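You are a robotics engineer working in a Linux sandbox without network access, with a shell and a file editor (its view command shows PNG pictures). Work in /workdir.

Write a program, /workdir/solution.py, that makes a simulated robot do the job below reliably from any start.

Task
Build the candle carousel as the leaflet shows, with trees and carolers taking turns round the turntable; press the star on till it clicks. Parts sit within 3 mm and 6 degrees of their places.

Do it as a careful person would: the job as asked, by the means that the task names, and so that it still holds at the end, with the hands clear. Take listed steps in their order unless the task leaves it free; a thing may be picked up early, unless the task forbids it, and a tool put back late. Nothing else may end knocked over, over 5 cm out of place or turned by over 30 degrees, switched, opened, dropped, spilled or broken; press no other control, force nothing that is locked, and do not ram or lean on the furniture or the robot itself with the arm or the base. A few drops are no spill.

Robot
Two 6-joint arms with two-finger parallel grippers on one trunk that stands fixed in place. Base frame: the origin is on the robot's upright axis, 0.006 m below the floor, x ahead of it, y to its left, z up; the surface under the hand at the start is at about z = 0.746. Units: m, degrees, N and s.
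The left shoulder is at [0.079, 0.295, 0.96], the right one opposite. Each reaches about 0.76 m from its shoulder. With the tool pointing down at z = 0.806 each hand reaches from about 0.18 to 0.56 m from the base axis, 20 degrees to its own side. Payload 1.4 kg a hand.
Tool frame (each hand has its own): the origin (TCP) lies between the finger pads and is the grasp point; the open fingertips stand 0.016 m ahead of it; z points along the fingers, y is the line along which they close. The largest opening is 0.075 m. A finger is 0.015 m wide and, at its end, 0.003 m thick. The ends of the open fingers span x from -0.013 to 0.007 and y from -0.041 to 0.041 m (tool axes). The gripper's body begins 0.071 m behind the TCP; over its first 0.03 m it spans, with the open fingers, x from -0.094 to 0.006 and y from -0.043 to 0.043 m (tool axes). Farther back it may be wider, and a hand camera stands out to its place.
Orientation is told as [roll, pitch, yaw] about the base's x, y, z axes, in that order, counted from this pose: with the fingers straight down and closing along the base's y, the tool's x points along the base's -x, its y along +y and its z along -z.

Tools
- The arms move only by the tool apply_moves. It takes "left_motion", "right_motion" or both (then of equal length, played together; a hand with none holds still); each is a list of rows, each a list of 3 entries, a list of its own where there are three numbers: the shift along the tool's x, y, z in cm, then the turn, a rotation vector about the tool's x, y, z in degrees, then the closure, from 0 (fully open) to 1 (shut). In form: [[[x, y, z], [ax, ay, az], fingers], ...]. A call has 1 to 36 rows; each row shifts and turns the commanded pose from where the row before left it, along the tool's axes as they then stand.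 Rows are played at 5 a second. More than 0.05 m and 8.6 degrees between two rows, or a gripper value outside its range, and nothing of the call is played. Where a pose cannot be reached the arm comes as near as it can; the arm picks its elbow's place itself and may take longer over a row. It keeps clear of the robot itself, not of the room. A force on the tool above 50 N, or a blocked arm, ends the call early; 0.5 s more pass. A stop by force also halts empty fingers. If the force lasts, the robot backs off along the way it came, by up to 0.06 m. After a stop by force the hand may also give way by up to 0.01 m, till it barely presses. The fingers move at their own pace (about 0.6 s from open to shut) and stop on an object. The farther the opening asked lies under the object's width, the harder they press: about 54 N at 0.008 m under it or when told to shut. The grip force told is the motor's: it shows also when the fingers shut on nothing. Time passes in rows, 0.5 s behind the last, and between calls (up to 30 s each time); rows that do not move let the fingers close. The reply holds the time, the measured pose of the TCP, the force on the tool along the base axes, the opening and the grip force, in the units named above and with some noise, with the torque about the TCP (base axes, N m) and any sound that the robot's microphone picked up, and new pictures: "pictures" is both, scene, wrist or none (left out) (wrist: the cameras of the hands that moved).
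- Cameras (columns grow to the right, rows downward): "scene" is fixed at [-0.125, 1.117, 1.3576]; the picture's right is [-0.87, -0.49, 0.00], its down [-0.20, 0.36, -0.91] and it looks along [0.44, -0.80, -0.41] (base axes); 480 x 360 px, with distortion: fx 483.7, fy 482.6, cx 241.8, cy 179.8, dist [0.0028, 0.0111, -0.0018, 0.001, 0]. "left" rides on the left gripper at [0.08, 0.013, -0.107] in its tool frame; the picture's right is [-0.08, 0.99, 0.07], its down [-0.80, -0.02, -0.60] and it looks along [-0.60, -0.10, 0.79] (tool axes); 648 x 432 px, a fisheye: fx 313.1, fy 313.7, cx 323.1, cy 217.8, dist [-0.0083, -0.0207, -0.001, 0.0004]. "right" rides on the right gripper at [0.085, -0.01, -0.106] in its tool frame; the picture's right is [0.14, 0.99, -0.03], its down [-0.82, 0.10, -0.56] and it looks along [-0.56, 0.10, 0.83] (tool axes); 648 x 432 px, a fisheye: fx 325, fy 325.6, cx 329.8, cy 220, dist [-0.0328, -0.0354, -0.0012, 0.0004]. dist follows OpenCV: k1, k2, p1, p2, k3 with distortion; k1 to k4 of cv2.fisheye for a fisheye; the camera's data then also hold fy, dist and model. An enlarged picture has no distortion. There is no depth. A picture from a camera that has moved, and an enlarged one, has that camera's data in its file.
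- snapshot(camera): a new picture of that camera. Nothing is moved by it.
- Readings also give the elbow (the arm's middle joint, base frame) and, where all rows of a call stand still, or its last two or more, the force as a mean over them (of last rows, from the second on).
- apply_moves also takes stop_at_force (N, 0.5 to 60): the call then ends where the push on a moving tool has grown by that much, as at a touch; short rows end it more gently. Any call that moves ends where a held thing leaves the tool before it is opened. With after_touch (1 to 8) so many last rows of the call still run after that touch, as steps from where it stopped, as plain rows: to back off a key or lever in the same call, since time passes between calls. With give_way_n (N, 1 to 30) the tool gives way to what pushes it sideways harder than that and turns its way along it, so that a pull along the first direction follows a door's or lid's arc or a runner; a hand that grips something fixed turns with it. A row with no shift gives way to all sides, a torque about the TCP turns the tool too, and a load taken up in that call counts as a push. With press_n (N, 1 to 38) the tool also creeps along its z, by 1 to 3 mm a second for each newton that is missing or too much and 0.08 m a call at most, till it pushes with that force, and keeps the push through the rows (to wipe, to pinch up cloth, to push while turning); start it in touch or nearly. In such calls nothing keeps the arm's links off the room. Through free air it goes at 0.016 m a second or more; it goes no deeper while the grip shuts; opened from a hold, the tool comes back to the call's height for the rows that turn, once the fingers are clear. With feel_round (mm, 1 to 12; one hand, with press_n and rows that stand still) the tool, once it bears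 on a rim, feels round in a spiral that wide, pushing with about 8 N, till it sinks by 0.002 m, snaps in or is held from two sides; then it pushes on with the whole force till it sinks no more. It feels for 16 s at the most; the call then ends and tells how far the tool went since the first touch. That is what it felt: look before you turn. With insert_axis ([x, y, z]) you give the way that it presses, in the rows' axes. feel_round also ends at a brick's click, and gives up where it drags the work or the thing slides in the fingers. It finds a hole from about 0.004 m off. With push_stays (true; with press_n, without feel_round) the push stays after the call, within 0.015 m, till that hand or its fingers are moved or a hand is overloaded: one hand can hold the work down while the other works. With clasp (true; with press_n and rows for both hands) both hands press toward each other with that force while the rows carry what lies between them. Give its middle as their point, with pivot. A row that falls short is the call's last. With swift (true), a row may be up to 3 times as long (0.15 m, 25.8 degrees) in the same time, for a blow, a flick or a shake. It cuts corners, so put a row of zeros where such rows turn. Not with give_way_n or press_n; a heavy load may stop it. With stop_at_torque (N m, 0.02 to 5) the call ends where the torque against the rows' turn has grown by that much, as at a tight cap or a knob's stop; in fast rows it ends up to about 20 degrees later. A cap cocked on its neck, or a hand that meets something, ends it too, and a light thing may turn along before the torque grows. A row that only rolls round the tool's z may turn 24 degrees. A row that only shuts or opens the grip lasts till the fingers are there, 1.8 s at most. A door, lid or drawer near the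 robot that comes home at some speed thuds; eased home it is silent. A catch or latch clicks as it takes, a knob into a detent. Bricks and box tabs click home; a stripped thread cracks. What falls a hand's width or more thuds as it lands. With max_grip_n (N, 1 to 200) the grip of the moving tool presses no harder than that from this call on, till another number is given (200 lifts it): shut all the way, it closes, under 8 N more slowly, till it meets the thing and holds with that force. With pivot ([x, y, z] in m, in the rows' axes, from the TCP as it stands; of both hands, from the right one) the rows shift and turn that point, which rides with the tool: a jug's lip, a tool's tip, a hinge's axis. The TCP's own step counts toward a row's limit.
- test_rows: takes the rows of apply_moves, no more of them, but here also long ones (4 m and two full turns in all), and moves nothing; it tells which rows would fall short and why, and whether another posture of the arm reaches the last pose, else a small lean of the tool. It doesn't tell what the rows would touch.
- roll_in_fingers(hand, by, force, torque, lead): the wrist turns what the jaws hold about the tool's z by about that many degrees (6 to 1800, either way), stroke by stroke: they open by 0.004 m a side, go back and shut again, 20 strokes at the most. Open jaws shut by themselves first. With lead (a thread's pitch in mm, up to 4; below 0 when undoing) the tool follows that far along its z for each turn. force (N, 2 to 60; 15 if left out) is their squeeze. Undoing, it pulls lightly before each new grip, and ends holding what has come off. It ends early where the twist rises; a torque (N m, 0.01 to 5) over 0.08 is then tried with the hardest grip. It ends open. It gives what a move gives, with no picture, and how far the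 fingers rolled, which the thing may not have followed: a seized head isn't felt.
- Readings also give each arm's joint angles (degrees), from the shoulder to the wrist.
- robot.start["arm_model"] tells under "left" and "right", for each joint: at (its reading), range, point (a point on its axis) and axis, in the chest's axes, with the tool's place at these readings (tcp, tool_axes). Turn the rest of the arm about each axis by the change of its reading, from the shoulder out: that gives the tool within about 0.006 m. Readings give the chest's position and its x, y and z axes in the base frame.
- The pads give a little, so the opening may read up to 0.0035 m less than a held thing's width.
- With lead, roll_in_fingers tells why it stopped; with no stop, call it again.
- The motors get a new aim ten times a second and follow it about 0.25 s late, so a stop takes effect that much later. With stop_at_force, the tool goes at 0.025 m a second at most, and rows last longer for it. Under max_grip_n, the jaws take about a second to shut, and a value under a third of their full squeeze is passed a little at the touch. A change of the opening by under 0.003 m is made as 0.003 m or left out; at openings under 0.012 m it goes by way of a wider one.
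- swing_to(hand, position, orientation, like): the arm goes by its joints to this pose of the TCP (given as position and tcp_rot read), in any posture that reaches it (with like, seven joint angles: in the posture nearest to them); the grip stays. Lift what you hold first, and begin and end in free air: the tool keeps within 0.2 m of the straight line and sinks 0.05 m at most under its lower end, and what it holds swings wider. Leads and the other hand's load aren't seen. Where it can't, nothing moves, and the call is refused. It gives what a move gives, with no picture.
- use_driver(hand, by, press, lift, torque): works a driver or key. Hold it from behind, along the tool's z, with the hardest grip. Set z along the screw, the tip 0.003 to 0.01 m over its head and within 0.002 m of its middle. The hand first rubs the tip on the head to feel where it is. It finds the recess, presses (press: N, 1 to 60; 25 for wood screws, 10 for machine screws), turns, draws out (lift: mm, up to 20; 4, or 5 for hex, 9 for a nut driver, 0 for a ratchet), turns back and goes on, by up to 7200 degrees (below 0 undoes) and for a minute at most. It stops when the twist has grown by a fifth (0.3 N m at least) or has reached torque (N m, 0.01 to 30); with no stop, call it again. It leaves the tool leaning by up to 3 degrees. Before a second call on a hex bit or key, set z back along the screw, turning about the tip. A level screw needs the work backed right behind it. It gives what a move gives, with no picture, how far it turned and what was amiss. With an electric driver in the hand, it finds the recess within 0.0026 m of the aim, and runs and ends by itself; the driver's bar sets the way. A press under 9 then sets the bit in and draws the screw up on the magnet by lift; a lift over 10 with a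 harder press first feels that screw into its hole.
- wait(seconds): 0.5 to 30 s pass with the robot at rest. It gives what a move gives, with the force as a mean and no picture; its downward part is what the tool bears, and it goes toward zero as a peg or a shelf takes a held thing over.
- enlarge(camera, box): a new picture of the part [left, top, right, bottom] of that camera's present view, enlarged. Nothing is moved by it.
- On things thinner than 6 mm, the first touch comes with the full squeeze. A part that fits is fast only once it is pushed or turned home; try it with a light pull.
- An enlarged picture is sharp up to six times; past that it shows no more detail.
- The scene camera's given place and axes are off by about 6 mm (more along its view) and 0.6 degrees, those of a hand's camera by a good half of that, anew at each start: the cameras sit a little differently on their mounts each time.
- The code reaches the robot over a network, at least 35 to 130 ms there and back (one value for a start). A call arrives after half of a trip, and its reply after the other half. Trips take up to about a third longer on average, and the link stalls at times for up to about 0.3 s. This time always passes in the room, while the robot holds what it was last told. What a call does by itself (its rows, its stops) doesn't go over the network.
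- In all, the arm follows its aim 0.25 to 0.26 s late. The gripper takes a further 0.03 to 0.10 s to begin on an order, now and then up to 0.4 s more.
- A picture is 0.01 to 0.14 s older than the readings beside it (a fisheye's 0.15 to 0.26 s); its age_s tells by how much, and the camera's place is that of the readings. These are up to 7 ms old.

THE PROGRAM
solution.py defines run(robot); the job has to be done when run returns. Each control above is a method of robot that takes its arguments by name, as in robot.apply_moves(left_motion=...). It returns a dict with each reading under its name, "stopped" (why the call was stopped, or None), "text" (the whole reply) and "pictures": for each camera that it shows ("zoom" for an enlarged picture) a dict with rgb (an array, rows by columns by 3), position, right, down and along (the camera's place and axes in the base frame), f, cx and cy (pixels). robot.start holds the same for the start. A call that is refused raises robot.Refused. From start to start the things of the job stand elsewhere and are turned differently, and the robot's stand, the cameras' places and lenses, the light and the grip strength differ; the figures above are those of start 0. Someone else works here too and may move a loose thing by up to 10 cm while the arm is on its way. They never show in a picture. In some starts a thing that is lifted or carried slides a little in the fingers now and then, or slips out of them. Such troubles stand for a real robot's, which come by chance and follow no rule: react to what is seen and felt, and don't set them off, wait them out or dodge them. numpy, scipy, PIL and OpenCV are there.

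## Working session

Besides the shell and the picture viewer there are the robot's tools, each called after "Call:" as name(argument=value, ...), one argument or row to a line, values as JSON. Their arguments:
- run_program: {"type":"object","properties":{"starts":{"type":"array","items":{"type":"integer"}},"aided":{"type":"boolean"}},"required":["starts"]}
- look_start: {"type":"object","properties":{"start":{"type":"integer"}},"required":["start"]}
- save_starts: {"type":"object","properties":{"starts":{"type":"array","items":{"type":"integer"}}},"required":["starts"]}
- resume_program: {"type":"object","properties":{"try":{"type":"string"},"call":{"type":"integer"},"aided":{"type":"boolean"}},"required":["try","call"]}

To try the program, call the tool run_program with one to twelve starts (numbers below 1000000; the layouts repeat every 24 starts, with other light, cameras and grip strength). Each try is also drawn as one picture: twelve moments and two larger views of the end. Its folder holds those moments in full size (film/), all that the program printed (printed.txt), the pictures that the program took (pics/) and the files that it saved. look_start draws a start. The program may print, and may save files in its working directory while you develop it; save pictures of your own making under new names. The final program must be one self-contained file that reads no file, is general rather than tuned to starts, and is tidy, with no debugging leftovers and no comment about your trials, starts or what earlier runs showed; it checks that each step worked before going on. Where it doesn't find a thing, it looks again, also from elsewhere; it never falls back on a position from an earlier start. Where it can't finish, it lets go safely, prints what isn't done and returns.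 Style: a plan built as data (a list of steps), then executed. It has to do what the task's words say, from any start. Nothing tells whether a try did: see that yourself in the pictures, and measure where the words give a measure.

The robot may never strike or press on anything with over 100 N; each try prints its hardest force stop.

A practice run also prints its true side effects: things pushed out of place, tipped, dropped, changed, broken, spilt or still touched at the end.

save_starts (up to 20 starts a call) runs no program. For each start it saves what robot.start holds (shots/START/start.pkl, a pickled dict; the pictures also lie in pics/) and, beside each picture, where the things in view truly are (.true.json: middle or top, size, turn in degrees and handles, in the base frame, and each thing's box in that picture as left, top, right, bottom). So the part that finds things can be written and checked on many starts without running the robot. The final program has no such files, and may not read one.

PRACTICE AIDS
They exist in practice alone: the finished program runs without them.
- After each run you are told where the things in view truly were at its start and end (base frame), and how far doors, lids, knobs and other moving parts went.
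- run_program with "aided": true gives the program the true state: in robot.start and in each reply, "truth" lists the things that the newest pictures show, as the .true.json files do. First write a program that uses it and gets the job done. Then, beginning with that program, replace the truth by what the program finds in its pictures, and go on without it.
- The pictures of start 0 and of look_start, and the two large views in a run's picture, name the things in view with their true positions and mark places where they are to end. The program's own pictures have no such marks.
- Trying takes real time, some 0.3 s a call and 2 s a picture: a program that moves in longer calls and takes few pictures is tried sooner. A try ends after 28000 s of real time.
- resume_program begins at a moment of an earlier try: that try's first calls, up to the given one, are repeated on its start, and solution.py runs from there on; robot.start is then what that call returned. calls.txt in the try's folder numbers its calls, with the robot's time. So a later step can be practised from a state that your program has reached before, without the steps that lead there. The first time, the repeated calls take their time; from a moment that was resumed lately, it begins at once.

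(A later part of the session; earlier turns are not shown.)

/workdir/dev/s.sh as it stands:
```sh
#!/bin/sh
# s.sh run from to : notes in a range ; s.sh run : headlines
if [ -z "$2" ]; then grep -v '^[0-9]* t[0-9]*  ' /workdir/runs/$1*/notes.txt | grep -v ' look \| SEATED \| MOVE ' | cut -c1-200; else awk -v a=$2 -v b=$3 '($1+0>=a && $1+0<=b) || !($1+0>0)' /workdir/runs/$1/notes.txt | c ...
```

Call:
run_program(
  starts=[65,66,68,71,72],
)

```text
start 65: the program ran to its end; ended at 935 s after 504 calls; force stops 0; side effects: wc spindle is still touched; picture: runs/029_start65/film.png
truly, at the start (base frame, m): carousel base middle [0.382, 0.01, 0.746], turned -88.0 degrees; carousel turntable middle [0.281, -0.349, 0.756], turned 0.0 degrees; green fir tree middle [0.258, 0.338, 0.763], turned 80.0 degrees; red caroler middle [0.202, 0.327, 0.761], turned 8.0 degrees; green fir tree middle [0.194, 0.167, 0.757], turned 82.0 degrees; red caroler middle [0.191, 0.366, 0.755], turned -106.0 degrees; carousel pillar middle [0.389, 0.33, 0.798], turned -51.0 degrees; carousel candle middle [0.332, 0.326, 0.77], turned 83.0 degrees; carousel pillar middle [0.372, 0.286, 0.798], turned 62.0 degrees; carousel candle middle [0.337, 0.271, 0.77], turned 1.0 degrees; carousel pillar middle [0.398, 0.221, 0.798], turned 113.0 degrees; carousel candle middle [0.341, 0.216, 0.77], turned -128.0 degrees; carousel pillar middle [0.402, 0.166, 0.798], turned -85.0 degrees; carousel candle middle [0.345, 0.162, 0.77], turned -85.0 degrees; carousel cross middle [0.295, -0.192, 0.748], turned 4.0 degrees; carousel spindle middle [0.222, 0.309, 0.811], turned 165.0 degrees
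truly, at the end (base frame, m): carousel base middle [0.382, 0.01, 0.746], turned -88.0 degrees; carousel turntable middle [0.382, 0.01, 0.769], turned 92.0 degrees; green fir tree middle [0.413, 0.011, 0.792], turned -24.0 degrees; red caroler middle [0.382, 0.04, 0.79], turned 20.0 degrees; green fir tree middle [0.352, 0.01, 0.792], turned -39.0 degrees; red caroler middle [0.384, -0.02, 0.79], turned 105.0 degrees; carousel pillar middle [0.336, -0.042, 0.809], turned -143.0 degrees; carousel candle middle [0.332, 0.326, 0.77], turned 83.0 degrees; carousel pillar middle [0.333, 0.049, 0.809], turned 1.0 degrees; carousel candle middle [0.337, 0.271, 0.77], turned 1.0 degrees; carousel pillar middle [0.421, 0.053, 0.809], turned 95.0 degrees; carousel candle middle [0.341, 0.216, 0.77], turned -128.0 degrees; carousel pillar middle [0.427, -0.039, 0.809], turned -69.0 degrees; carousel candle middle [0.345, 0.162, 0.77], turned -85.0 degrees; carousel cross middle [0.377, -0.002, 0.874], turned 92.0 degrees; carousel spindle middle [0.387, 0.007, 0.943], turned 130.0 degrees
/workdir/frozen/FDDivR/j_handling.py:371: RuntimeWarning: invalid value encountered in arccos
  note("MOVE", seat.kind.name, seat.at, move.arm.hand, move.cost, "tilt", np.arccos(-move.grip[2, 2]) / DEG, move.grips.hold.heights)
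Could not put carolers and trees on the pegs in turns: there is no room for the left arm.
Could not put carolers and trees on the pegs in turns: there is no room for the left arm.
Could not put carolers and trees on the pegs in turns: there is no room for the left arm.
Could not lower the spindle through the cross: row 1 steps farther than a row can; nothing moved.
Could not free the hands: there is no place to leave the spindle.
Could not free the hands: there is no place to leave the spindle.
Could not free the hands: there is no place to leave the spindle.
Could not free the hands: there is no place to leave the spindle.
Could not free the hands: there is no place to leave the spindle.
Could not free the hands: there is no place to leave the spindle.
Could not take the hands clear: there is no place to leave the spindle.
Not done: lower the spindle through the cross; stand the candles in the cups; put the fan on the spindle; put the star on the fan; press the star on till it clicks.

start 66: the program ran to its end; ended at 843 s after 550 calls; force stops 0; side effects: none; picture: runs/029_start66/film.png
truly, at the start (base frame, m): carousel base middle [0.543, -0.058, 0.764], turned -100.0 degrees; carousel turntable middle [0.311, -0.44, 0.775], turned -25.0 degrees; green fir tree middle [0.514, 0.347, 0.776], turned 22.0 degrees; red caroler middle [0.379, 0.322, 0.758], turned 74.0 degrees; green fir tree middle [0.368, 0.178, 0.776], turned -48.0 degrees; red caroler middle [0.57, 0.338, 0.773], turned -168.0 degrees; carousel pillar middle [0.596, 0.287, 0.819], turned 15.0 degrees; carousel candle middle [0.562, 0.288, 0.789], turned -164.0 degrees; carousel pillar middle [0.612, 0.219, 0.819], turned -39.0 degrees; carousel candle middle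 [0.552, 0.229, 0.789], turned -67.0 degrees; carousel pillar middle [0.602, 0.16, 0.819], turned -102.0 degrees; carousel candle middle [0.541, 0.171, 0.789], turned -78.0 degrees; carousel pillar middle [0.592, 0.102, 0.819], turned -100.0 degrees; carousel candle middle [0.531, 0.112, 0.789], turned -100.0 degrees; carousel cross middle [0.336, -0.266, 0.766], turned -12.0 degrees; carousel spindle middle [0.422, 0.292, 0.834], turned 104.0 degrees
truly, at the end (base frame, m): carousel base middle [0.385, -0.031, 0.764], turned -104.0 degrees; carousel turntable middle [0.385, -0.031, 0.789], turned 75.0 degrees; green fir tree middle [0.354, -0.022, 0.814], turned -98.0 degrees; red caroler middle [0.393, 0.001, 0.811], turned -180.0 degrees; green fir tree middle [0.417, -0.039, 0.814], turned -65.0 degrees; red caroler middle [0.376, -0.062, 0.811], turned 174.0 degrees; carousel pillar middle [0.421, -0.09, 0.832], turned -45.0 degrees; carousel candle middle [0.405, 0.054, 0.802], turned 121.0 degrees; carousel pillar middle [0.325, -0.067, 0.832], turned -99.0 degrees; carousel candle middle [0.3, -0.011, 0.802], turned -98.0 degrees; carousel pillar middle [0.444, 0.005, 0.832], turned -132.0 degrees; carousel candle middle [0.469, -0.051, 0.802], turned -123.0 degrees; carousel pillar middle [0.349, 0.029, 0.832], turned -130.0 degrees; carousel candle middle [0.364, -0.115, 0.802], turned -39.0 degrees; carousel cross middle [0.385, -0.031, 0.896], turned 77.0 degrees; carousel spindle middle [0.386, -0.031, 0.865], turned 59.0 degrees
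The carousel is built.

start 68: the program ran to its end; ended at 813 s after 557 calls; force stops 0; side effects: none; picture: runs/029_start68/film.png
truly, at the start (base frame, m): carousel base middle [0.402, 0.081, 0.759], turned -89.0 degrees; carousel turntable middle [0.275, -0.292, 0.772], turned -81.0 degrees; green fir tree middle [0.335, 0.521, 0.754], turned -6.0 degrees; red caroler middle [0.234, 0.495, 0.753], turned -165.0 degrees; green fir tree middle [0.164, 0.478, 0.771], turned 151.0 degrees; red caroler middle [0.285, 0.326, 0.775], turned 169.0 degrees; carousel pillar middle [0.418, 0.427, 0.816], turned -152.0 degrees; carousel candle middle [0.355, 0.426, 0.785], turned 132.0 degrees; carousel pillar middle [0.419, 0.366, 0.816], turned -137.0 degrees; carousel candle middle [0.356, 0.365, 0.785], turned 121.0 degrees; carousel pillar middle [0.42, 0.306, 0.816], turned 15.0 degrees; carousel candle middle [0.357, 0.305, 0.785], turned 160.0 degrees; carousel pillar middle [0.421, 0.245, 0.816], turned -89.0 degrees; carousel candle middle [0.358, 0.244, 0.785], turned -89.0 degrees; carousel cross middle [0.227, -0.162, 0.762], turned 101.0 degrees; carousel spindle middle [0.234, 0.393, 0.831], turned -63.0 degrees
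truly, at the end (base frame, m): carousel base middle [0.402, 0.081, 0.759], turned -89.0 degrees; carousel turntable middle [0.402, 0.081, 0.785], turned -94.0 degrees; green fir tree middle [0.405, 0.114, 0.81], turned -94.0 degrees; red caroler middle [0.369, 0.083, 0.808], turned -22.0 degrees; green fir tree middle [0.4, 0.048, 0.81], turned -17.0 degrees; red caroler middle [0.435, 0.079, 0.808], turned 106.0 degrees; carousel pillar middle [0.453, 0.031, 0.828], turned 178.0 degrees; carousel candle middle [0.491, 0.082, 0.798], turned 162.0 degrees; carousel pillar middle [0.451, 0.132, 0.828], turned -152.0 degrees; carousel candle middle [0.313, 0.079, 0.798], turned -120.0 degrees; carousel pillar middle [0.353, 0.03, 0.828], turned -15.0 degrees; carousel candle middle [0.401, 0.169, 0.798], turned -36.0 degrees; carousel pillar middle [0.35, 0.13, 0.828], turned -105.0 degrees; carousel candle middle [0.403, -0.008, 0.798], turned -75.0 degrees; carousel cross middle [0.402, 0.081, 0.894], turned -179.0 degrees; carousel spindle middle [0.403, 0.081, 0.863], turned -92.0 degrees
The carousel is built.

start 71: the program ran to its end; ended at 1871 s after 1061 calls; force stops 0; side effects: none; picture: runs/029_start71/film.png
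truly, at the start (base frame, m): carousel base middle [0.401, 0.017, 0.749], turned -75.0 degrees; carousel turntable middle [0.347, -0.373, 0.759], turned 146.0 degrees; green fir tree middle [0.213, 0.238, 0.76], turned 8.0 degrees; red caroler middle [0.356, 0.399, 0.757], turned 36.0 degrees; green fir tree middle [0.319, 0.171, 0.765], turned -82.0 degrees; red caroler middle [0.273, 0.213, 0.763], turned 88.0 degrees; carousel pillar middle [0.405, 0.348, 0.799], turned 26.0 degrees; carousel candle middle [0.349, 0.339, 0.772], turned 109.0 degrees; carousel pillar middle [0.39, 0.307, 0.799], turned -146.0 degrees; carousel candle middle [0.357, 0.286, 0.772], turned -47.0 degrees; carousel pillar middle [0.394, 0.244, 0.799], turned 67.0 degrees; carousel candle middle [0.346, 0.219, 0.772], turned -5.0 degrees; carousel pillar middle [0.428, 0.187, 0.799], turned -82.0 degrees; carousel candle middle [0.373, 0.179, 0.772], turned -82.0 degrees; carousel cross middle [0.369, -0.215, 0.751], turned -85.0 degrees; carousel spindle middle [0.247, 0.3, 0.813], turned -174.0 degrees
truly, at the end (base frame, m): carousel base middle [0.402, 0.018, 0.749], turned -76.0 degrees; carousel turntable middle [0.402, 0.018, 0.771], turned -161.0 degrees; green fir tree middle [0.374, 0.008, 0.794], turned -75.0 degrees; red caroler middle [0.412, -0.011, 0.792], turned -107.0 degrees; green fir tree middle [0.43, 0.027, 0.794], turned 16.0 degrees; red caroler middle [0.393, 0.046, 0.792], turned -26.0 degrees; carousel pillar middle [0.347, 0.05, 0.811], turned -29.0 degrees; carousel candle middle [0.383, 0.094, 0.783], turned -41.0 degrees; carousel pillar middle [0.435, 0.072, 0.811], turned 125.0 degrees; carousel candle middle [0.479, 0.037, 0.783], turned -76.0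 degrees; carousel pillar middle [0.369, -0.037, 0.811], turned 25.0 degrees; carousel candle middle [0.325, -0.001, 0.783], turned 142.0 degrees; carousel pillar middle [0.457, -0.015, 0.811], turned -94.0 degrees; carousel candle middle [0.421, -0.059, 0.783], turned -50.0 degrees; carousel cross middle [0.402, 0.017, 0.87], turned -76.0 degrees; carousel spindle middle [0.402, 0.018, 0.841], turned 103.0 degrees
Could not stand the candles in the cups: the candle did not go in.
Could not stand the candles in the cups: the candle does not sit in its place.
Could not stand the candles in the cups: the candle is not where it was.
Could not stand the candles in the cups: the candle is not where it was.
Could not stand the candles in the cups: the candle is not where it was.
Could not put the star on the fan: there is no room to grip the star.
Could not put the star on the fan: there is no room for the left arm.
Could not put the star on the fan: the hand did not get to the star.
The carousel is built.

start 72: the program ran to its end; ended at 1192 s after 690 calls; force stops 0; side effects: none; picture: runs/029_start72/film.png
truly, at the start (base frame, m): carousel base middle [0.488, 0.005, 0.762], turned -83.0 degrees; carousel turntable middle [0.325, -0.424, 0.768], turned 41.0 degrees; green fir tree middle [0.41, 0.41, 0.774], turned 41.0 degrees; red caroler middle [0.312, 0.33, 0.778], turned 40.0 degrees; green fir tree middle [0.366, 0.155, 0.781], turned -83.0 degrees; red caroler middle [0.33, 0.282, 0.778], turned 74.0 degrees; carousel pillar middle [0.464, 0.35, 0.819], turned -34.0 degrees; carousel candle middle [0.402, 0.342, 0.788], turned -60.0 degrees; carousel pillar middle [0.45, 0.286, 0.819], turned 11.0 degrees; carousel candle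 middle [0.388, 0.275, 0.788], turned -7.0 degrees; carousel pillar middle [0.48, 0.231, 0.819], turned -39.0 degrees; carousel candle middle [0.418, 0.223, 0.788], turned -130.0 degrees; carousel pillar middle [0.487, 0.171, 0.819], turned -83.0 degrees; carousel candle middle [0.426, 0.163, 0.788], turned -83.0 degrees; carousel cross middle [0.356, -0.237, 0.765], turned 98.0 degrees; carousel spindle middle [0.287, 0.297, 0.833], turned -159.0 degrees
truly, at the end (base frame, m): carousel base middle [0.385, -0.023, 0.762], turned -82.0 degrees; carousel turntable middle [0.385, -0.023, 0.787], turned 99.0 degrees; green fir tree middle [0.353, -0.029, 0.813], turned 17.0 degrees; red caroler middle [0.391, -0.056, 0.81], turned -104.0 degrees; green fir tree middle [0.417, -0.018, 0.813], turned -138.0 degrees; red caroler middle [0.38, 0.01, 0.81], turned -129.0 degrees; carousel pillar middle [0.441, -0.066, 0.831], turned -59.0 degrees; carousel candle middle [0.472, -0.011, 0.8], turned -114.0 degrees; carousel pillar middle [0.342, -0.079, 0.831], turned -58.0 degrees; carousel candle middle [0.3, -0.034, 0.786], turned 132.0 degrees; carousel pillar middle [0.427, 0.033, 0.831], turned -61.0 degrees; carousel candle middle [0.418, 0.223, 0.788], turned -130.0 degrees; carousel pillar middle [0.329, 0.02, 0.831], turned -122.0 degrees; carousel candle middle [0.397, -0.111, 0.8], turned -46.0 degrees; carousel cross middle [0.385, -0.023, 0.896], turned 98.0 degrees; carousel spindle middle [0.386, -0.024, 0.865], turned -165.0 degrees
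Could not stand the candles in the cups: the candle does not sit in its place.
Could not stand the candles in the cups: no hand can take the candle to its place.
Could not stand the candles in the cups: no hand can take the candle to its place.
Could not stand the candles in the cups: no hand can take the candle to its place.
Could not stand the candles in the cups: no hand can take the candle to its place.
Could not stand the candles in the cups: no hand can take the candle to its place.
Could not stand the candles in the cups: no hand can take the candle to its place.
Not done: stand the candles in the cups; put the fan on the spindle; put the star on the fan; press the star on till it clicks.
```

```bash
cd /workdir; sh dev/s.sh 029_start65 | head -70; cat src/f_arms.py
```

```text
47 t100 stock 8 ((spindle 0.76) (pillar 0.78) (candle 0.72) (candle 0.69) (candle 0.66) (candle 0.63)) ()
65 t152 BASE [376.3 0.8 719.0] [0.0 0.0 0.0]
170 t312 STAGE caroler left 5.63 for inf hold (15 19)
171 t337 TROUBLE put carolers and trees on the pegs in turns : there is no room for the left arm 
179 t351 INSPECT ((turntable 0.74 False) (tree 0.58 False) (caroler 0.65 False) (tree 0.66 False))
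199 t391 stock 10 ((candle 0.76) (candle 0.74) (candle 0.52)) ()
208 t419 BASE [376.2 0.6 719.0] [0.0 0.0 0.0]
208 t419 STAGE caroler left 8.84 for inf hold (15 19)
209 t442 TROUBLE put carolers and trees on the pegs in turns : there is no room for the left arm 
217 t453 INSPECT ((turntable 0.74 False) (tree 0.60 False) (caroler 0.66 False) (tree 0.65 False))
237 t500 stock 10 ((candle 0.69) (candle 0.62)) ()
243 t520 BASE [376.1 0.4 719.0] [0.0 0.0 0.0]
243 t520 STAGE caroler left 12.87 for inf hold (15 19)
244 t542 TROUBLE put carolers and trees on the pegs in turns : there is no room for the left arm 
252 t553 INSPECT ((turntable 0.75 False) (tree 0.60 False) (caroler 0.67 False) (tree 0.67 False))
272 t595 stock 10 ((candle 0.75)) ()
275 t609 BASE [375.8 -0.2 719.0] [0.0 0.0 0.0]
275 t609 STAGE caroler left 13.80 for inf hold (15 19)
504 t935 TROUBLE lower the spindle through the cross : row 1 steps farther than a row can; nothing moved CRASH ^^^^^^^^^^^^^^^^^^^^^^^^^^^^^^^^^^^^^^^^
  File "/workdir/frozen/FDDivR/f_arms.py", line 210, in follow
    self.play(targets[1:] + targets[-1:])
    ~~~~~~~~~^^^^^^^^^^^^^^^^^^^^^^^^^^^^
  File "/workdir/frozen/FDDivR/f_arms.py", line 192, in play
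    self.send(np.array(aims[first:first + 36]), openings[first:first + 36])
    ~~~~~~~~~^^^^^^^^^^^^^^^^^^^^^^^^^^^^^^^^^^^^^^^^^^^^^^^^^^^^^^^^^^^^^^
  File "/workdir/frozen/FDDivR/f_arms.py", line 167, in send
    reply = self.robot.apply_moves(**{f"{self.hand}_motion": rows})
  File "/workdir/dev/harness.py", line 12, in f
    try: r=getattr(s._r,name)(**k)
           ~~~~~~~~~~~~~~~~~~^^^^^
           ~~~~~~~~~~~~^^
Refused: row 1 steps farther than a row can; nothing moved

504 t935 TROUBLE free the hands : there is no place to leave the spindle 
504 t935 TROUBLE free the hands : there is no place to leave the spindle 
504 t935 TROUBLE free the hands : there is no place to leave the spindle 
504 t935 TROUBLE free the hands : there is no place to leave the spindle 
504 t935 TROUBLE free the hands : there is no place to leave the spindle 
504 t935 TROUBLE free the hands : there is no place to leave the spindle 
504 t935 TROUBLE take the hands clear : there is no place to leave the spindle 
504 t935 END 595 MB


# ---------------------------------------------------------------- the arms

WIDEST = 0.075
FINGER = np.array([[16, -5.3, 0, 3], [-8.2, -26.8, 0.6, 6.7], [-55, -66, 3.6, 25.7], [-66, -96, 3.6, 28]])
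HAND_BALLS = np.array([(x, y, -80, 17) for x in (-4, -24, -44, -64, -84) for y in (-33, -11, 11, 33)]
                      + [(-44, 0, z, 36) for z in (-105, -135, -165, -195)]
                      + [(x, 0, -115, 13) for x in (0, 15, 30, 45, 60)]) * MM
LINK_BALLS = {0: [(0, 0, -60, 50), (10, 0, 0, 55)],
              1: [(0, 0, 55, 45), (0, 0, 110, 42), (0, 0, 160, 42), (0, 0, 210, 45), (0, 0, 264, 55)],
              2: [(x, 0, 60, 45) for x in (45, 95, 145, 195, 245)],
              3: [(40, 0, -20, 40), (68, 0, -74, 48)]}
PALM = box((-98, 10), (-70, 70), (-100, -60))
SHELF = Body(None, [box((-80, 160), (-432, 432), (798, 862))])
STIFFNESS = np.array([80, 80, 80, 10, 10, 10])
FRICTION = np.array([0.15, 0.32, 0.22, 0.18, 0.21, 0.15]) * DEG
BACKLASH = np.array([0.14, 0, 0, 0, 0.07, 0.1]) * DEG
TOUCH = 3.0
USUAL_ERRORS = np.array([0, 0, 0, 0, 0, 0, 0.8, 0.15]) * DEG
ERROR_SPREAD = np.array([0.5, 0.6, 0.8, 2.2, 2, 1.5, 0.4, 0.15]) * DEG


@lru_cache(64)
def finger_solids(opening_mm):
    """The fingers' three pieces each; the rows of FINGER are z, rear x, inner y and outer y."""
    return [Block([(x, side * (opening_mm / 2 + y), z) for z, rear, *faces in rows for x in (rear, 6.5) for y in faces])
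            for rows in zip(FINGER, FINGER[1:]) for side in (-1, 1)]


@lru_cache(64)
def finger_balls(opening_mm):
    balls = []
    for z in (13.5, 8, 2, -5, -13, -22, -33, -46, -62):
        rear, inner, outer = (np.interp(-z, -FINGER[:, 0], column) for column in FINGER.T[1:])
        radius = (outer - inner) / 2 + 0.8
        for x in np.linspace(rear + 0.7 * radius, 6.5 - 0.7 * radius, int((6.5 - rear) / (radius + 5)) + 1):
            balls += [(x, side * (opening_mm + inner + outer) / 2, z, radius) for side in (-1, 1)]
    return np.array(balls) * MM


def gripper(tool, opening):
    return Body(None, finger_solids(round(opening / MM, 1)) + [PALM], parent=tool)


class Arm:
    """One arm: its readings, its commands, and where its tool truly is.

    Joint angles are true ones unless they are called the motors'.
    """

    def __init__(self, robot, hand):
        self.robot, self.hand = robot, hand
        self.errors, self.drift = USUAL_ERRORS.copy(), np.zeros(6)
        self.held, self.grasp, self.heard = None, pose(), ""
        self.play_taken, self.strain = np.zeros((2, 6))
        self.motors = self.motors_in(robot.start)
        self.read(robot.start)
        self.aim, self.asked_opening = self.motors, self.opening
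        self.camera_data = robot.start["pictures"][hand]
        self.mount = inverse(tool_pose(hand, self.motors)) @ camera_pose(self.camera_data)

    def slack(self, motors):
        """What the true joint angles have over the motors': offsets and the wrist's droop."""
        result = np.zeros_like(motors) + self.errors[:6] + self.drift
        result[..., 3] -= self.errors[6] * np.sin(motors[..., 1:4].sum(-1))
        result[..., 4] -= self.errors[7] * np.tanh(motors[..., 4] / 0.15)
        return result

    def motors_in(self, reply):
        axes = Rotation.from_euler("xyz", reply[f"{self.hand}_tcp_rot"], degrees=True).as_matrix() @ FINGERS_DOWN
        return joints_for(self.hand, pose(reply[f"{self.hand}_position"], axes))[0]

    def note_motors(self, motors):
        self.play_taken = np.clip(self.play_taken + motors - self.motors, -BACKLASH, BACKLASH)
        self.motors = motors

    def read(self, reply):
        self.note_motors(self.motors_in(reply))
        self.opening = reply[f"{self.hand}_opening"]
        self.force = np.array(reply[f"{self.hand}_contact_force"])
        self.refresh()

    def refresh(self):
        self.joints = self.motors + self.slack(self.motors) - self.play_taken
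        self.tool = Frame(tool_pose(self.hand, self.joints))
        if self.held:
            self.held.parent = self.tool

    def trust_tool(self):
        """Take the tool's frame, as a fit has left it, to be true."""
        joints = joints_for(self.hand, self.tool.world)[0]
        self.drift, self.joints = self.drift + joints - self.joints, joints

    def solve(self, tools):
        """Joint angles for tool poses, and the room (rad) that is left to the end of the arm's range."""
        joints, stretch = joints_for(self.hand, tools)
        motors = joints - self.slack(joints)
        room = np.minimum(motors - JOINT_RANGE[:, 0], JOINT_RANGE[:, 1] - motors).min(-1)
        return joints, np.minimum(room, stretch)

    def hand_balls(self, opening):
        camera = np.r_[place(self.mount, [0, 0, -0.012]), 0.026]
        return np.r_[finger_balls(round(opening / MM)), HAND_BALLS, [camera]]

    def balls(self, joints, opening, links=(2, 3), load=None):
        """Centres and radii of balls round the hand, these links, and points of a load in the tool's frame."""
        frames = forward(self.hand, joints)
        sets = [(6, self.hand_balls(opening))] + [(k, np.array(LINK_BALLS[k]) * MM) for k in links]
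        if load is not None:
            sets.append((6, np.c_[load, np.full(len(load), 2 * MM)]))
        centres = np.concatenate([place(frames[..., k, :, :], balls[:, :3]) for k, balls in sets], -2)
        return centres, np.concatenate([balls[:, 3] for _, balls in sets])

    def own_gap(self, joints):
        """How far the fingertips and the camera stay from the arm's own foot and upper arm."""
        frames = forward(self.hand, joints)
        tips = place(frames[..., 6, :, :], [self.mount[:3, 3], (0, 0.03, 0), (0, -0.03, 0)])
        gaps = []
        for k in (0, 1):
            balls = np.array(LINK_BALLS[k]) * MM
            centres = place(frames[..., k, :, :], balls[:, :3])
            gaps.append((norm(tips[..., None, :] - centres[..., None, :, :]) - balls[:, 3]).min((-1, -2)))
        return np.minimum(*gaps) - 0.03

    def bulk(self, joints=None, opening=None):
        joints = self.joints if joints is None else joints
        return Body(None, [Balls(*self.balls(joints, opening or self.opening, LINK_BALLS))])

    def load(self):
        return None if self.held is None else place(self.held.local, self.held.skeleton())

    def sweep(self, goals):
        """Bodies that stand for the room that the arm needs at these postures and on its way to the first."""
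        way = np.linspace(self.joints, goals[0], 4)
        raised = self.solve(shifted(tool_pose(self.hand, way), 0.09 * UP))[0]
        return [self.bulk(joints, WIDEST) for joints in np.r_[goals[1:], way, raised]]

    def rests(self):
        """Postures to wait in, each farther out to the side than the one before."""
        side = np.sign(SHOULDER[self.hand][1])
        first = self.solve(hand_pose((0.34, side * 0.3, 1.01), -side * 35 * DEG, 20 * DEG))[0]
        return first + np.outer((0, 25 * DEG, 50 * DEG), (side, 0, 0, 0, 0, 0))

    def outlook(self, tool):
        """A stand-in for the picture that the camera takes with the open hand at this frame."""
        return Picture(self.camera_data, Frame(self.mount, tool), [gripper(tool, WIDEST), SHELF])

    def picture(self, points=None):
        """A picture from the hand's camera; with points, an enlarged one that just takes them in."""
        whole = self.outlook(self.tool)
        if points is None:
            data = self.robot.snapshot(camera=self.hand)["pictures"][self.hand]
        else:
            pixels = np.clip(whole.pixels(points), 0, whole.size)
            side = int(np.clip(np.ptp(pixels, axis=0).max() + 30, 108, 360))
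            corner = np.clip((pixels.max(0) + pixels.min(0) - side) / 2, 0, whole.size - 1 - side).astype(int)
            window = [*corner.tolist(), *(corner + side).tolist()]
            data = self.robot.enlarge(camera=self.hand, box=window)["pictures"]["zoom"]
        return Picture(data, whole.camera, [gripper(self.tool, self.opening), SHELF])

    def send(self, aims, openings):
        """Play one call's rows. Rows count from the last aim, so what is taken for that is corrected afterwards."""
        tools = tool_pose(self.hand, np.r_[[self.aim], aims])
        rows = [[(100 * step[:3, 3]).tolist(), (turn_of(step[:3, :3]) / DEG).tolist(), float(ramp(opening, WIDEST, 0))]
                for step, opening in zip(inverse(tools[:-1]) @ tools[1:], openings)]
        reply = self.robot.apply_moves(**{f"{self.hand}_motion": rows})
        for aim in aims - self.strain:
            self.note_motors(np.clip(self.motors, aim - FRICTION, aim + FRICTION))
        expected, force = tool_pose(self.hand, self.motors), self.force
        self.read(reply)
        self.heard += str(reply.get("heard") or "")
        if reply["stopped"]:
            self.aim, self.strain = self.motors, np.zeros(6)
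            raise Trouble(f"the {self.hand} arm was {reply['stopped']}")
        in_free_air = norm([force, self.force]).max() < TOUCH
        surprise = twist_between(expected, tool_pose(self.hand, self.motors)) * in_free_air
        gains = np.maximum(np.repeat([0.25, 0.12], 3), ramp(norm(surprise[:3]), 5 * MM, 12 * MM))
        self.aim = joints_for(self.hand, nudged(tools[-1], gains * surprise))[0]

    def play(self, targets, last_opening=None):
        """Take the motors to these angles, a row each, with aims that make up for friction and backlash."""
        aims, lead = [self.aim], 0
        for target, before in zip(targets, [self.motors - self.play_taken, *targets]):
            lead = np.clip(lead + (target - before) / (0.12 * DEG), -1, 1)
            aim = target + self.strain + lead * (FRICTION + BACKLASH) + (1 - np.abs(lead)) * self.play_taken
            aims += list(np.linspace(aims[-1], aim, 2 + int(self.lengths([aims[-1], aim])[0] / 0.048))[1:])
        openings = [self.asked_opening] * len(aims)
        if last_opening is not None:
            self.asked_opening = openings[-1] = last_opening
        for first in range(1, len(aims), 36):
            self.send(np.array(aims[first:first + 36]), openings[first:first + 36])

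    def lengths(self, path):
        """The length of each step of a path of joint angles, with turns counted as lengths too."""
        tools = tool_pose(self.hand, path)
        steps = inverse(tools[:-1]) @ tools[1:]
        return np.maximum(norm(steps[:, :3, 3]), 0.34 * norm(turn_of(steps[:, :3, :3])))

    def follow(self, legs, speeds):
        """Go along legs of joint angles, each begun and ended gently."""
        targets = [self.motors - self.play_taken]
        for leg, speed in zip(legs, speeds):
            corners = np.r_[targets[-1:], self.motors_for(np.atleast_2d(leg))]
            fine = np.concatenate([np.linspace(a, b, 12) for a, b in zip(corners, corners[1:])])
            rows = np.r_[0, np.cumsum(self.lengths(fine) / (speed / 5) + 1e-9)]
            shares = np.r_[0.45, np.ones(int(np.ceil(max(rows[-1] - 0.9, 0)))), 0.45]
            marks = np.cumsum(shares) * rows[-1] / shares.sum()
            targets += list(np.stack([np.interp(marks, rows, column) for column in fine.T], 1))
        self.play(targets[1:] + targets[-1:])

    def motors_for(self, joints):
        return joints - self.slack(joints - self.slack(joints))

    def glide(self, goal, speed=0.06):
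        """Take the tool along a straight line to a pose."""
        twist = twist_between(self.tool.world, goal)
        tools = np.array([nudged(self.tool.world, share * twist) for share in np.linspace(0.125, 1, 8)])
        self.follow([self.solve(tools)[0]], [speed])

    def miss(self, goal, points):
        """How far points of the tool are from where they would be at the goal; heights count less."""
        return norm((place(goal, points) - place(self.tool.world, points)) * [1, 1, 0.4]).max()

    def home_in(self, goal, points=(0, 0, 0), tolerance=MM, tries=4):
        """Aim anew till these points of the tool are where they would be at the goal."""
        for _ in range(tries):
            if self.miss(goal, points) > tolerance:
                self.play([self.motors_for(self.solve(goal)[0])] * 2)

    def bear(self, force, point):
        """From the next move on, wind the joints' springs up so that they exert a force at a point."""
        self.strain = jacobian(self.hand, self.joints, point)[:3].T @ force / STIFFNESS

    def set_fingers(self, opening, push=0.0):
        """Move the fingers while the hand pushes on what it touches with just this force, downward."""
        self.bear(-push * UP, self.tool.position)
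        self.play([self.motors - self.play_taken] * 3, opening)
        self.strain = np.zeros(6)
```

```bash
cd /workdir && cat src/h_planning.py; cat src/b_arm.py
```

```text
# ---------------------------------------------------------------- room to move

SPINS = np.arange(0, 360, 15) * DEG
WIDE_BERTH = 0.04
TRAVEL_GAP = 0.027
JOINT_PACE = np.array([1.6, 1.4, 1.1, 1.1, 1.2, 1.3])


class NoWay(Trouble):
    """An arm cannot get there."""


def travel_time(a, b):
    return norm((a - b) * JOINT_PACE)


def berth(body):
    """The extra distance to keep from a part that stands tall and loose."""
    tippy = body.kind in (PILLAR, SPINDLE, CANDLE) and body.parent is None and not lies(body.world)
    return 5 * MM * tippy


class Space:
    """What an arm has to keep clear of."""

    def __init__(self, arm, floor, bodies):
        self.arm, self.floor = arm, floor
        self.bodies = [(body, berth(body), *body.bounds(berth(body))) for body in bodies]

    def gaps(self, centres, radii, limit=WIDE_BERTH):
        """The least distance, up to limit, of each set of balls from the bodies."""
        x, y, z = points = np.ascontiguousarray(centres.reshape(-1, 3).T)
        radii = np.broadcast_to(radii, centres.shape[:-1]).ravel()
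        free = np.minimum(radii + limit, z - self.floor)
        for body, extra, low, high in self.bodies:
            near = np.flatnonzero((z - free < high[2]) & (y + free > low[1]) & (y - free < high[1]))
            near = near[(x[near] + free[near] > low[0]) & (x[near] - free[near] < high[0])]
            if len(near):
                distances = body.distance(points[:, near].T, free[near] + extra)
                free[near] = np.minimum(free[near], distances - extra * ramp(distances - radii[near], -2 * MM, 8 * MM))
        return (free - radii).reshape(centres.shape[:-1]).min(-1)

    def clearance(self, joints, opening, limit=WIDE_BERTH, load=None, top=0.0):
        """The arm's least gap in each posture, with the points of a load in the tool's frame.

        The fingertips may touch a level top at the given height. The robot keeps off its own shelf by the motors'
        angles, so there has to be room by those too.
        """
        centres, radii = self.arm.balls(joints, opening, load=load)
        tips = np.flatnonzero(finger_balls(0)[:, 2] > 0)
        centres[:, tips, 2] = np.maximum(centres[:, tips, 2], top + 11 * MM)
        gaps = np.minimum(self.gaps(centres, radii, limit), self.arm.own_gap(joints))
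        near = Space(None, 0, [SHELF]).gaps(centres[:, ::3], radii[::3], 0.07) < 0.06
        if near.any():
            as_read = self.arm.balls(self.arm.motors_for(joints[near]), opening)
            gaps[near] = np.minimum(gaps[near], Space(None, 0, [SHELF]).gaps(*as_read) - 3 * MM)
        return gaps

    def waypoints(self, ends):
        """Postures that lead up, back or aside from the two ends, and some that lie over the way between them."""
        random = np.random.default_rng(0)
        shares = np.clip(random.uniform(-0.5, 1.5, (200, 1)) + random.normal(0, 0.25, (200, 6)), 0, 1)
        lift, bend = random.uniform(0, 0.7, 200), random.uniform(-1.2, 0.6, 200)
        nodes = ends[0] + shares * (ends[1] - ends[0])
        nodes[:, 1:4] += lift[:, None] * np.c_[-np.ones(200), -bend, 1 + bend]
        up, back = (np.outer(a[1:], UP) for a in grid((0, 0.035, 0.07, 0.11, 0.16, 0.22), (0, 0.05, 0.1)))
        aside = np.concatenate([ring_of(6, 0.05, 7 * height) + height * UP for height in (0.03, 0.1, 0.17)])
        nodes = np.r_[nodes, (ends + random.normal(0, 0.15, (30, 1, 6))).reshape(-1, 6)]
        for tool in tool_pose(self.arm.hand, ends):
            nodes = np.r_[nodes, self.arm.solve(np.r_[pose(up) @ tool @ pose(-back), shifted(tool, aside)])[0]]
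        return nodes[self.arm.solve(tool_pose(self.arm.hand, nodes))[1] > 0]

    def route(self, goal, opening, load=None):
        """Stations on a clear way from where the arm is to the goal, and for each whether the way to it is narrow."""
        ends = np.array([self.arm.joints, goal])
        end_gaps = self.clearance(ends, opening, TRAVEL_GAP, load)

        def narrowness(path):
            """From 0 where there is all the room that is wished to 1 where there is just enough."""
            away = travel_time(path[:, None], ends)
            wished = np.minimum((end_gaps - 2 * MM + 0.04 * away).min(1), TRAVEL_GAP - MM)
            least = np.clip((end_gaps - 3.5 * MM + 0.004 * away).min(1), 4 * MM, 9 * MM)
            return ramp(self.clearance(path, opening, TRAVEL_GAP, load), wished, np.minimum(least, wished - 1.5 * MM))

        if end_gaps[1] < 0 or self.arm.solve(tool_pose(self.arm.hand, goal))[1] < 0:
            raise NoWay(f"there is no room for the {self.arm.hand} arm")
        nodes = self.waypoints(ends)
        nodes = np.r_[ends, nodes[narrowness(nodes) < 0.6]]
        costs, checked = travel_time(nodes[:, None], nodes) + 0.3 + narrowness(nodes), {}
        for _ in range(2000):
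            before = dijkstra(costs, indices=0, return_predecessors=True)[1]
            stations = [1]
            while stations[0] > 0:
                stations.insert(0, before[stations[0]])
            if stations[0] < 0:
                break
            legs = list(zip(stations, stations[1:]))
            for a, b in sorted(set(legs) - set(checked)):
                path = np.linspace(nodes[a], nodes[b], int(40 * travel_time(nodes[a], nodes[b])) + 4)
                worst = checked[a, b] = narrowness(path).max()
                if worst > 0:
                    costs += 0.5 * worst * np.outer(*(np.exp(-travel_time(nodes, nodes[k]) / 0.2) for k in (a, b)))
                    costs[a, b] += 4 * worst if worst < 1 else np.inf
                    break
            else:
                return nodes[stations[1:]], np.array([checked[leg] > 0.1 for leg in legs])
        raise NoWay(f"the {self.arm.hand} arm has no clear way")

    def viewpoints(self, targets, distances):
        """Clear postures in which the camera has one of the targets beside the fingers."""
        targets = np.atleast_2d(targets)
        index, yaw, tilt, distance = grid(range(len(targets)), SPINS, np.arange(-30, 71, 10) * DEG, distances)
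        tools = hand_pose(targets[index], yaw, tilt)
        tools = tools @ pose(-place(self.arm.mount, np.outer(distance, unit([0, -0.3, 1]))))
        joints, room = self.arm.solve(tools)
        joints = np.random.default_rng(0).permutation(joints[room > 0.06])[:2000]
        return joints[self.clearance(joints, WIDEST) > 0.03][:500] if len(joints) else joints


# ---------------------------------------------------------------- grips

FINGER_ROOM = 11 * MM


class Grips:
    """The grips of a hold: for each style and each spin of the hand, the tool's pose in the part's frame."""

    def __init__(self, kind, hold, scale, tilts=range(-176, 181, 8)):
        sways = np.array([0, -8, 8, -16, 16] if hold.endwise else [0]) * DEG
        heights = np.array(hold.heights) * MM * scale
        height, reach, tilt, sway = grid(heights, (5 * MM, 11.5 * MM), np.radians(tilts), sways)
        hands = hand_pose((0, 0, 0), 0.0, tilt) @ pose(rotation=turn(np.outer(sway, (1, 0, 0))))
        hands = hands @ pose(np.outer(reach, -UP) + (MM, 0, 0))
        self.hold, self.width, self.body = hold, hold.width * MM * scale, Body(None, kind.solids, scale)
        cores = pose(np.outer(height, UP)) @ pitched(90 * DEG * hold.endwise)
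        self.tools = cores[:, None] @ spun(SPINS) @ hands[:, None]
        balls = np.r_[finger_balls(round(self.width / MM) + 6), HAND_BALLS + (0, 0, 0, 5 * MM)]
        own_gaps = Space(None, -1, [self.body]).gaps(place(self.tools, balls[:, :3]), balls[:, 3])
        misfits = np.where(own_gaps > MM, 0, np.inf)
        if hold.facings:
            askew = np.abs(wrap(SPINS - hold.facings[0] * DEG, np.pi))
            misfits = np.where(np.isin(np.rint(SPINS / DEG) % 180, hold.facings), 2 * askew, np.inf)
        styles = 0.2 * (height != height[0]) + 60 * reach + np.minimum(0.4 * tilt ** 2, 1) + 3 * np.abs(sway)
        self.costs = styles[:, None] + misfits

    def costs_at(self, space, frame, lift, allowed=True):
        """What it costs to come to each grip of the part at a pose, and to lift it from there."""
        tools, top = frame @ self.tools, place(frame, self.body.hull())[:, 2].min() * lies(frame)
        tips = [(x, side * (self.width + FINGER_ROOM) / 2, 16 * MM) for x in (-5 * MM, 6 * MM) for side in (-1, 1)]
        depths = np.maximum(top - place(tools, tips)[..., 2].min(-1), 0)
        height = place(frame, self.hold.heights[0] * MM * UP)[2] - top
        skews = np.maximum(self.width * np.abs(tools[..., 2, 1]) + 3 * MM - height, 0)
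        allowed = allowed & (depths < 4 * MM) & np.isfinite(self.costs) & (tools[..., 2, 2] < 0.3)
        tools, costs = tools[allowed], np.full(allowed.shape, np.inf)
        stations = [tools @ pose(-UP * share * self.hold.stand_off) for share in (0, 1, 0.2, 0.45, 0.7)]
        stations += [shifted(tools, share * lift * UP) for share in (0, 0.4, 1)]
        joints, room = space.arm.solve(np.array(stations))
        gaps, openings = np.where(room.min(0) > 0.03, 15 * MM, 0), self.width + np.repeat([FINGER_ROOM, 0], [5, 3])
        for posture, opening, spare in zip(joints, openings, np.array([0, 6, 0, 1, 3, 0, 0, 2]) * MM):
            still = gaps > 0
            if still.any():
                clear = space.clearance(posture[still], opening, 15 * MM + spare, top=top)
                gaps[still] = np.minimum(gaps[still], clear - spare)
        strain = 0.08 / np.maximum(room.min(0), 0.01) + 0.3 * joints[0, :, 4] ** 2 + 0.05 * joints[0, :, 5] ** 2
        costs[allowed] = np.where(gaps > 0, (5 * MM / (gaps + MM)) ** 2 + strain, np.inf)
        return costs + (0.3 * depths + skews) / MM


grips_for = lru_cache(None)(Grips)


def spins_apart(spacing):
    """For each spin, the spins that differ from it by a multiple of spacing; 0 stands for any."""
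    step = max(1, round(spacing / SPINS[1]))
    return (np.arange(len(SPINS))[:, None] + np.arange(0, len(SPINS), step)) % len(SPINS)


# ---------------------------------------------------------------- arm kinematics

SHOULDER = {"left": np.array([0.06, 0.3, 0.96]), "right": np.array([0.06, -0.3, 0.96])}
JOINT_AXES = np.eye(3)[[2, 1, 1, 1, 0, 2]]
LINKS = np.array([[20, 0, 0], [0, 0, 264], [245, 0, 60], [0, 0, -74], [0, 0, 0], [-44, 0, -166.3]]) * MM
WRIST = -LINKS[3:].sum(0) @ FINGERS_DOWN
JOINT_RANGE = np.array([[-148, 148], [-88, 118], [-88, 85], [-178, -2], [-88, 88], [-118, 118]]) * DEG


def forward(hand, joints):
    """The six joint frames and, last, the tool's pose."""
    joints = np.asarray(joints, float)
    frame, frames = pose(SHOULDER[hand]), []
    for k, (axis, link) in enumerate(zip(JOINT_AXES, LINKS)):
        skew, angle = np.pad(np.cross(np.eye(3), axis), (0, 1)), joints[..., k, None, None]
        frames.append(frame @ (np.eye(4) + np.sin(angle) * skew + (1 - np.cos(angle)) * (skew @ skew)))
        frame = frames[-1] @ pose(link)
    return np.stack(frames + [frame @ pose(rotation=FINGERS_DOWN)], -3)


def tool_pose(hand, joints):
    return forward(hand, joints)[..., 6, :, :]


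def jacobian(hand, joints, point):
    """The twist at a point of the tool for a turn of each joint, as columns."""
    frames = forward(hand, joints)[:6]
    axes = np.einsum("jab,jb->ja", frames[:, :3, :3], JOINT_AXES)
    return np.c_[np.cross(axes, point - frames[:, :3, 3]), axes].T


def joints_for(hand, tools):
    """Elbow-up joint angles for tool poses, and a measure of how far the arm stays from full stretch."""
    axes = tools[..., :3, :3] @ FINGERS_DOWN
    wrist = tools[..., :3, 3] - axes @ LINKS[5] - SHOULDER[hand]
    swing = np.arctan2(wrist[..., 1], wrist[..., 0])
    out, side = heading(swing), heading(swing + np.pi / 2)
    back = axes[..., 2]
    pitch = np.arctan2((back * out).sum(-1), back[..., 2])
    roll = -np.arcsin(np.clip((back * side).sum(-1), -1, 1))
    ahead = out * np.cos(pitch)[..., None] - UP * np.sin(pitch)[..., None]
    spin = np.arctan2(-(ahead * axes[..., 1]).sum(-1), (ahead * axes[..., 0]).sum(-1))
    far = norm(wrist[..., :2]) - LINKS[0, 0] - LINKS[3, 2] * np.sin(pitch)
    high = wrist[..., 2] - LINKS[3, 2] * np.cos(pitch)
    upper, fore = norm(LINKS[1]), norm(LINKS[2])
    cosine = (far ** 2 + high ** 2 - upper ** 2 - fore ** 2) / (2 * upper * fore)
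    bend = np.arccos(np.clip(cosine, -1, 1))
    lift = np.arctan2(far, high) - np.arctan2(fore * np.sin(bend), upper + fore * np.cos(bend))
    elbow = bend - np.arctan2(LINKS[2, 0], LINKS[2, 2])
    return np.stack([swing, lift, elbow, pitch - lift - elbow, roll, spin], -1), (0.95 - cosine) * 2
```

```bash
cd /workdir && sh dev/s.sh 029_start65 485 504 200 | head -30; cat dev/calls.py | head -30; cd dev; python calls.py 029_start65 496 505; tail -5 ../runs/029_start65/calls.txt | cut -c1-400; cat harness.py ck.py
```

```text
488 t921  bring [-14.3 -13.0 -53.8 -1.8 2.2 -0.1] [-14.9 -11.6 -53.7 -1.8 2.1 0.1] [1.0 -1.1 5.8]
489 t921   build 1 0.68 ([0.2 0.0 0.1 -0.0 0.0 -0.0] [0.0 0.0 0.0 0.0 0.0 0.0])
490 t921   load (0.48 0.44 0.38 0.47 0.39 0.61 0.37 0.62) [-35.0 -1.3 -77.6 -0.2 32.1 -0.4]
490 t921  lined up [42.6 47.0 -76.2 21.2 -20.3 0.2]
494 t927  bring [36.2 40.1 -89.8 20.7 -20.2 0.2] [36.2 40.3 -87.4 20.8 -20.5 0.0] [-1.5 -0.4 1.0]
495 t927   build 1 0.65 ([0.1 -0.3 0.1 0.1 0.0 0.0] [0.0 0.0 0.0 0.0 0.0 0.0])
496 t927   load (0.58 0.57 0.68) [-2.8 0.2 -7.1 0.1 4.2 0.1]
496 t927  lined up [41.6 45.4 -89.1 23.7 -23.5 0.1]
500 t932  bring [42.1 45.3 -88.7 23.8 -23.6 0.1] [38.7 43.2 -89.9 23.6 -23.2 0.1] [-0.8 -0.2 0.7]
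501 t932   build 1 0.64 ([-0.1 0.0 -0.0 -0.0 -0.0 0.0] [0.0 0.0 0.0 0.0 0.0 0.0])
502 t932   load (0.61 0.45 0.45 0.55 0.67) [4.7 -0.0 -4.5 -0.0 0.2 -0.0]
502 t932  lined up [41.2 45.9 -84.5 23.8 -23.3 0.1]
504 t935 TROUBLE lower the spindle through the cross : row 1 steps farther than a row can; nothing moved CRASH ^^^^^^^^^^^^^^^^^^^^^^^^^^^^^^^^^^^^^^^^
  File "/workdir/frozen/FDDivR/f_arms.py", line 210, in follow
    self.play(targets[1:] + targets[-1:])
    ~~~~~~~~~^^^^^^^^^^^^^^^^^^^^^^^^^^^^
  File "/workdir/frozen/FDDivR/f_arms.py", line 192, in play
    self.send(np.array(aims[first:first + 36]), openings[first:first + 36])
    ~~~~~~~~~^^^^^^^^^^^^^^^^^^^^^^^^^^^^^^^^^^^^^^^^^^^^^^^^^^^^^^^^^^^^^^
  File "/workdir/frozen/FDDivR/f_arms.py", line 167, in send
    reply = self.robot.apply_moves(**{f"{self.hand}_motion": rows})
  File "/workdir/dev/harness.py", line 12, in f
    try: r=getattr(s._r,name)(**k)
           ~~~~~~~~~~~~~~~~~~^^^^^
           ~~~~~~~~~~~~^^
Refused: row 1 steps farther than a row can; nothing moved
from viz import *
L=read_log(sys.argv[1])
for i in range(int(sys.argv[2]),min(int(sys.argv[3])+1,len(L))):
    n,k,r,w,c=L[i]
    if isinstance(r,str) or 'left_position' not in r: print(i,n,k.get('camera'),r if isinstance(r,str) else ''); continue
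    h='left' if 'left_motion' in k or k.get('hand')=='left' else 'right'
    print(i,n[:5],h,len(k.get(h+'_motion',[])),r['time'],np.array(r[h+'_position'])*1000,r[h+'_tcp_rot'],'F',r[h+'_contact_force'],r[h+'_opening'],r[h+'_grip_force'],r['stopped'] or '',{a:b for a,b in r.items() if not a.startswith(('left','right','chest')) and a not in('time','text','stopped','truth','pictures')} or '')
496 enlarge right 
497 apply right 22 929.3 [ 382.4   32.1 1033. ] [-170.4, -72.9, -141.3] F [0.0, -1.0, 0.3] 0.0053 55.7  
498 apply right 6 930.2 [ 383.9   32.5 1034.7] [-170.4, -72.7, -141.3] F [-0.1, 0.3, -0.4] 0.0053 55.8  
499 apply right 6 931.0 [ 384.7   33.8 1036. ] [-170.5, -72.7, -141.2] F [-0.7, 0.2, 0.4] 0.0053 56.2  
500 apply right 6 931.9 [ 384.8   33.8 1034.9] [-170.1, -72.5, -141.6] F [-0.8, -0.2, 0.7] 0.0053 56.1  
501 enlarge left 
502 enlarge right 
503 apply right 36 934.8 [ 390.6   40.7 1038.7] [-171.0, -71.7, -140.7] F [-0.8, -0.4, 0.5] 0.0053 55.7  
504 apply_moves None row 1 steps farther than a row can; nothing moved
499 931.0 s apply_moves
500 931.9 s apply_moves
501 932.1 s enlarge
502 932.6 s enlarge
503 934.8 s apply_moves
"""Recording and replaying of robot calls."""
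import pickle,glob,time,os,numpy as np,cv2
def strip(r):
    r=dict(r); r['pictures']={c:{k:v for k,v in d.items() if k!='rgb'} for c,d in r['pictures'].items()}; return r
class Recorder:
    def __init__(s,robot,n=0):
        s._r=robot; s.start=robot.start; s.Refused=robot.Refused; s._f=open('rec.pkl','wb'); s.n=n; s.t=0; s.last=robot.start; s.truth=robot.start.get('truth'); s._put('start',{'n':n},robot.start)
    def _put(s,n,k,r): pickle.dump((n,k,r if isinstance(r,str) else strip(r),time.time(),time.process_time()),s._f); s._f.flush()
    def __getattr__(s,name):
        def f(**k):
            s.n+=1
            try: r=getattr(s._r,name)(**k)
            except s.Refused as e: s._put(name,k,str(e)); raise
            s._put(name,k,r)
            if 'left_position' in r: s.last=r; s.t=r['time']
            return r
        return f
def read_log(run):
    d=sorted(glob.glob(f'/workdir/runs/{run}*'))[0]; out=[]
    with open(d+'/rec.pkl','rb') as f:
        while True:
            try: out.append(pickle.load(f))
            except (EOFError,pickle.UnpicklingError): break
    files={}
    for p in sorted(glob.glob(d+'/pics/*.png'),key=lambda p:int(os.path.basename(p).split('_')[0])): files.setdefault(os.path.basename(p)[:-4].split('_')[1],[]).append(p)
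    for n,k,r,*_ in out:
        if not isinstance(r,str):
            for c,pic in r['pictures'].items(): pic['file']=files[c].pop(0) if files.get(c) else None
    return [('pad',{},'pad',*out[0][3:])]*out[0][1].get('n',0)+out
class End(BaseException): pass
class Replay:
    class Refused(Exception): pass
    def __init__(s,run,until=None):
        s.log=read_log(run); s.n=0; s.t=0; s.start=s.last=s._load(s.log[0][2]); s.until=until or len(s.log)-1; s.truth=s.start.get('truth')
    def _load(s,r):
        r=dict(r); r['pictures']={c:dict(d,rgb=cv2.imread(d['file'])[...,::-1].copy()) for c,d in r['pictures'].items()}; return r
    def __getattr__(s,name):
        def f(**k):
            if s.n>=s.until: raise End()
            s.n+=1; n,kk,r,*_=s.log[s.n]
            if n!=name: print('DIVERGED at',s.n,n,name); raise End()
            if isinstance(r,str): raise s.Refused(r)
            if 'left_position' in r: s.last=r; s.t=r['time']
            return s._load(r)
        return f
from viz import *
class R: pass
def at(run,n,calls):
    """state at checkpoint n, and the pictures of these calls as seen from the arms in that state"""
    B=restore(run,n,R()); L=read_log(run); P=[]
    for i in calls:
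        _,k,rep,*_=L[i]; a=B.arms[k['camera']=='right']; d=list(rep['pictures'].values())[0]; d=dict(d,rgb=cv2.imread(d['file'])[...,::-1].copy())
        o=B.other(a); P.append(Picture(d,Frame(a.mount,a.tool),[gripper(a.tool,a.opening),SHELF,o.bulk(),gripper(o.tool,o.opening)]))
    return B,P
def replay(run,n,until=None):
    import load
    r=Replay.__new__(Replay); r.log=read_log(run); r.n=n; r.t=0; r.until=until or len(r.log)-1
    load._L.robot=r; return restore(run,n,r),r
def pictures_of(B,run,a,b):
    """pictures of calls a..b, with the arms as read then"""
    L=read_log(run); P=[]
    for i in range(max(1,a-3),b+1):
        n,k,rep,*_=L[i]
        if n=='apply_moves':
            for arm in B.arms: arm.read(rep)
        elif i>=a:
            arm=B.arms[k['camera']=='right']; d=list(rep['pictures'].values())[0]; d=dict(d,rgb=cv2.imread(d['file'])[...,::-1].copy())
            o=B.other(arm); P.append(Picture(d,Frame(arm.mount,arm.tool),[gripper(arm.tool,arm.opening),SHELF,o.bulk(),gripper(o.tool,o.opening)])); P[-1].call=i
    return P
```

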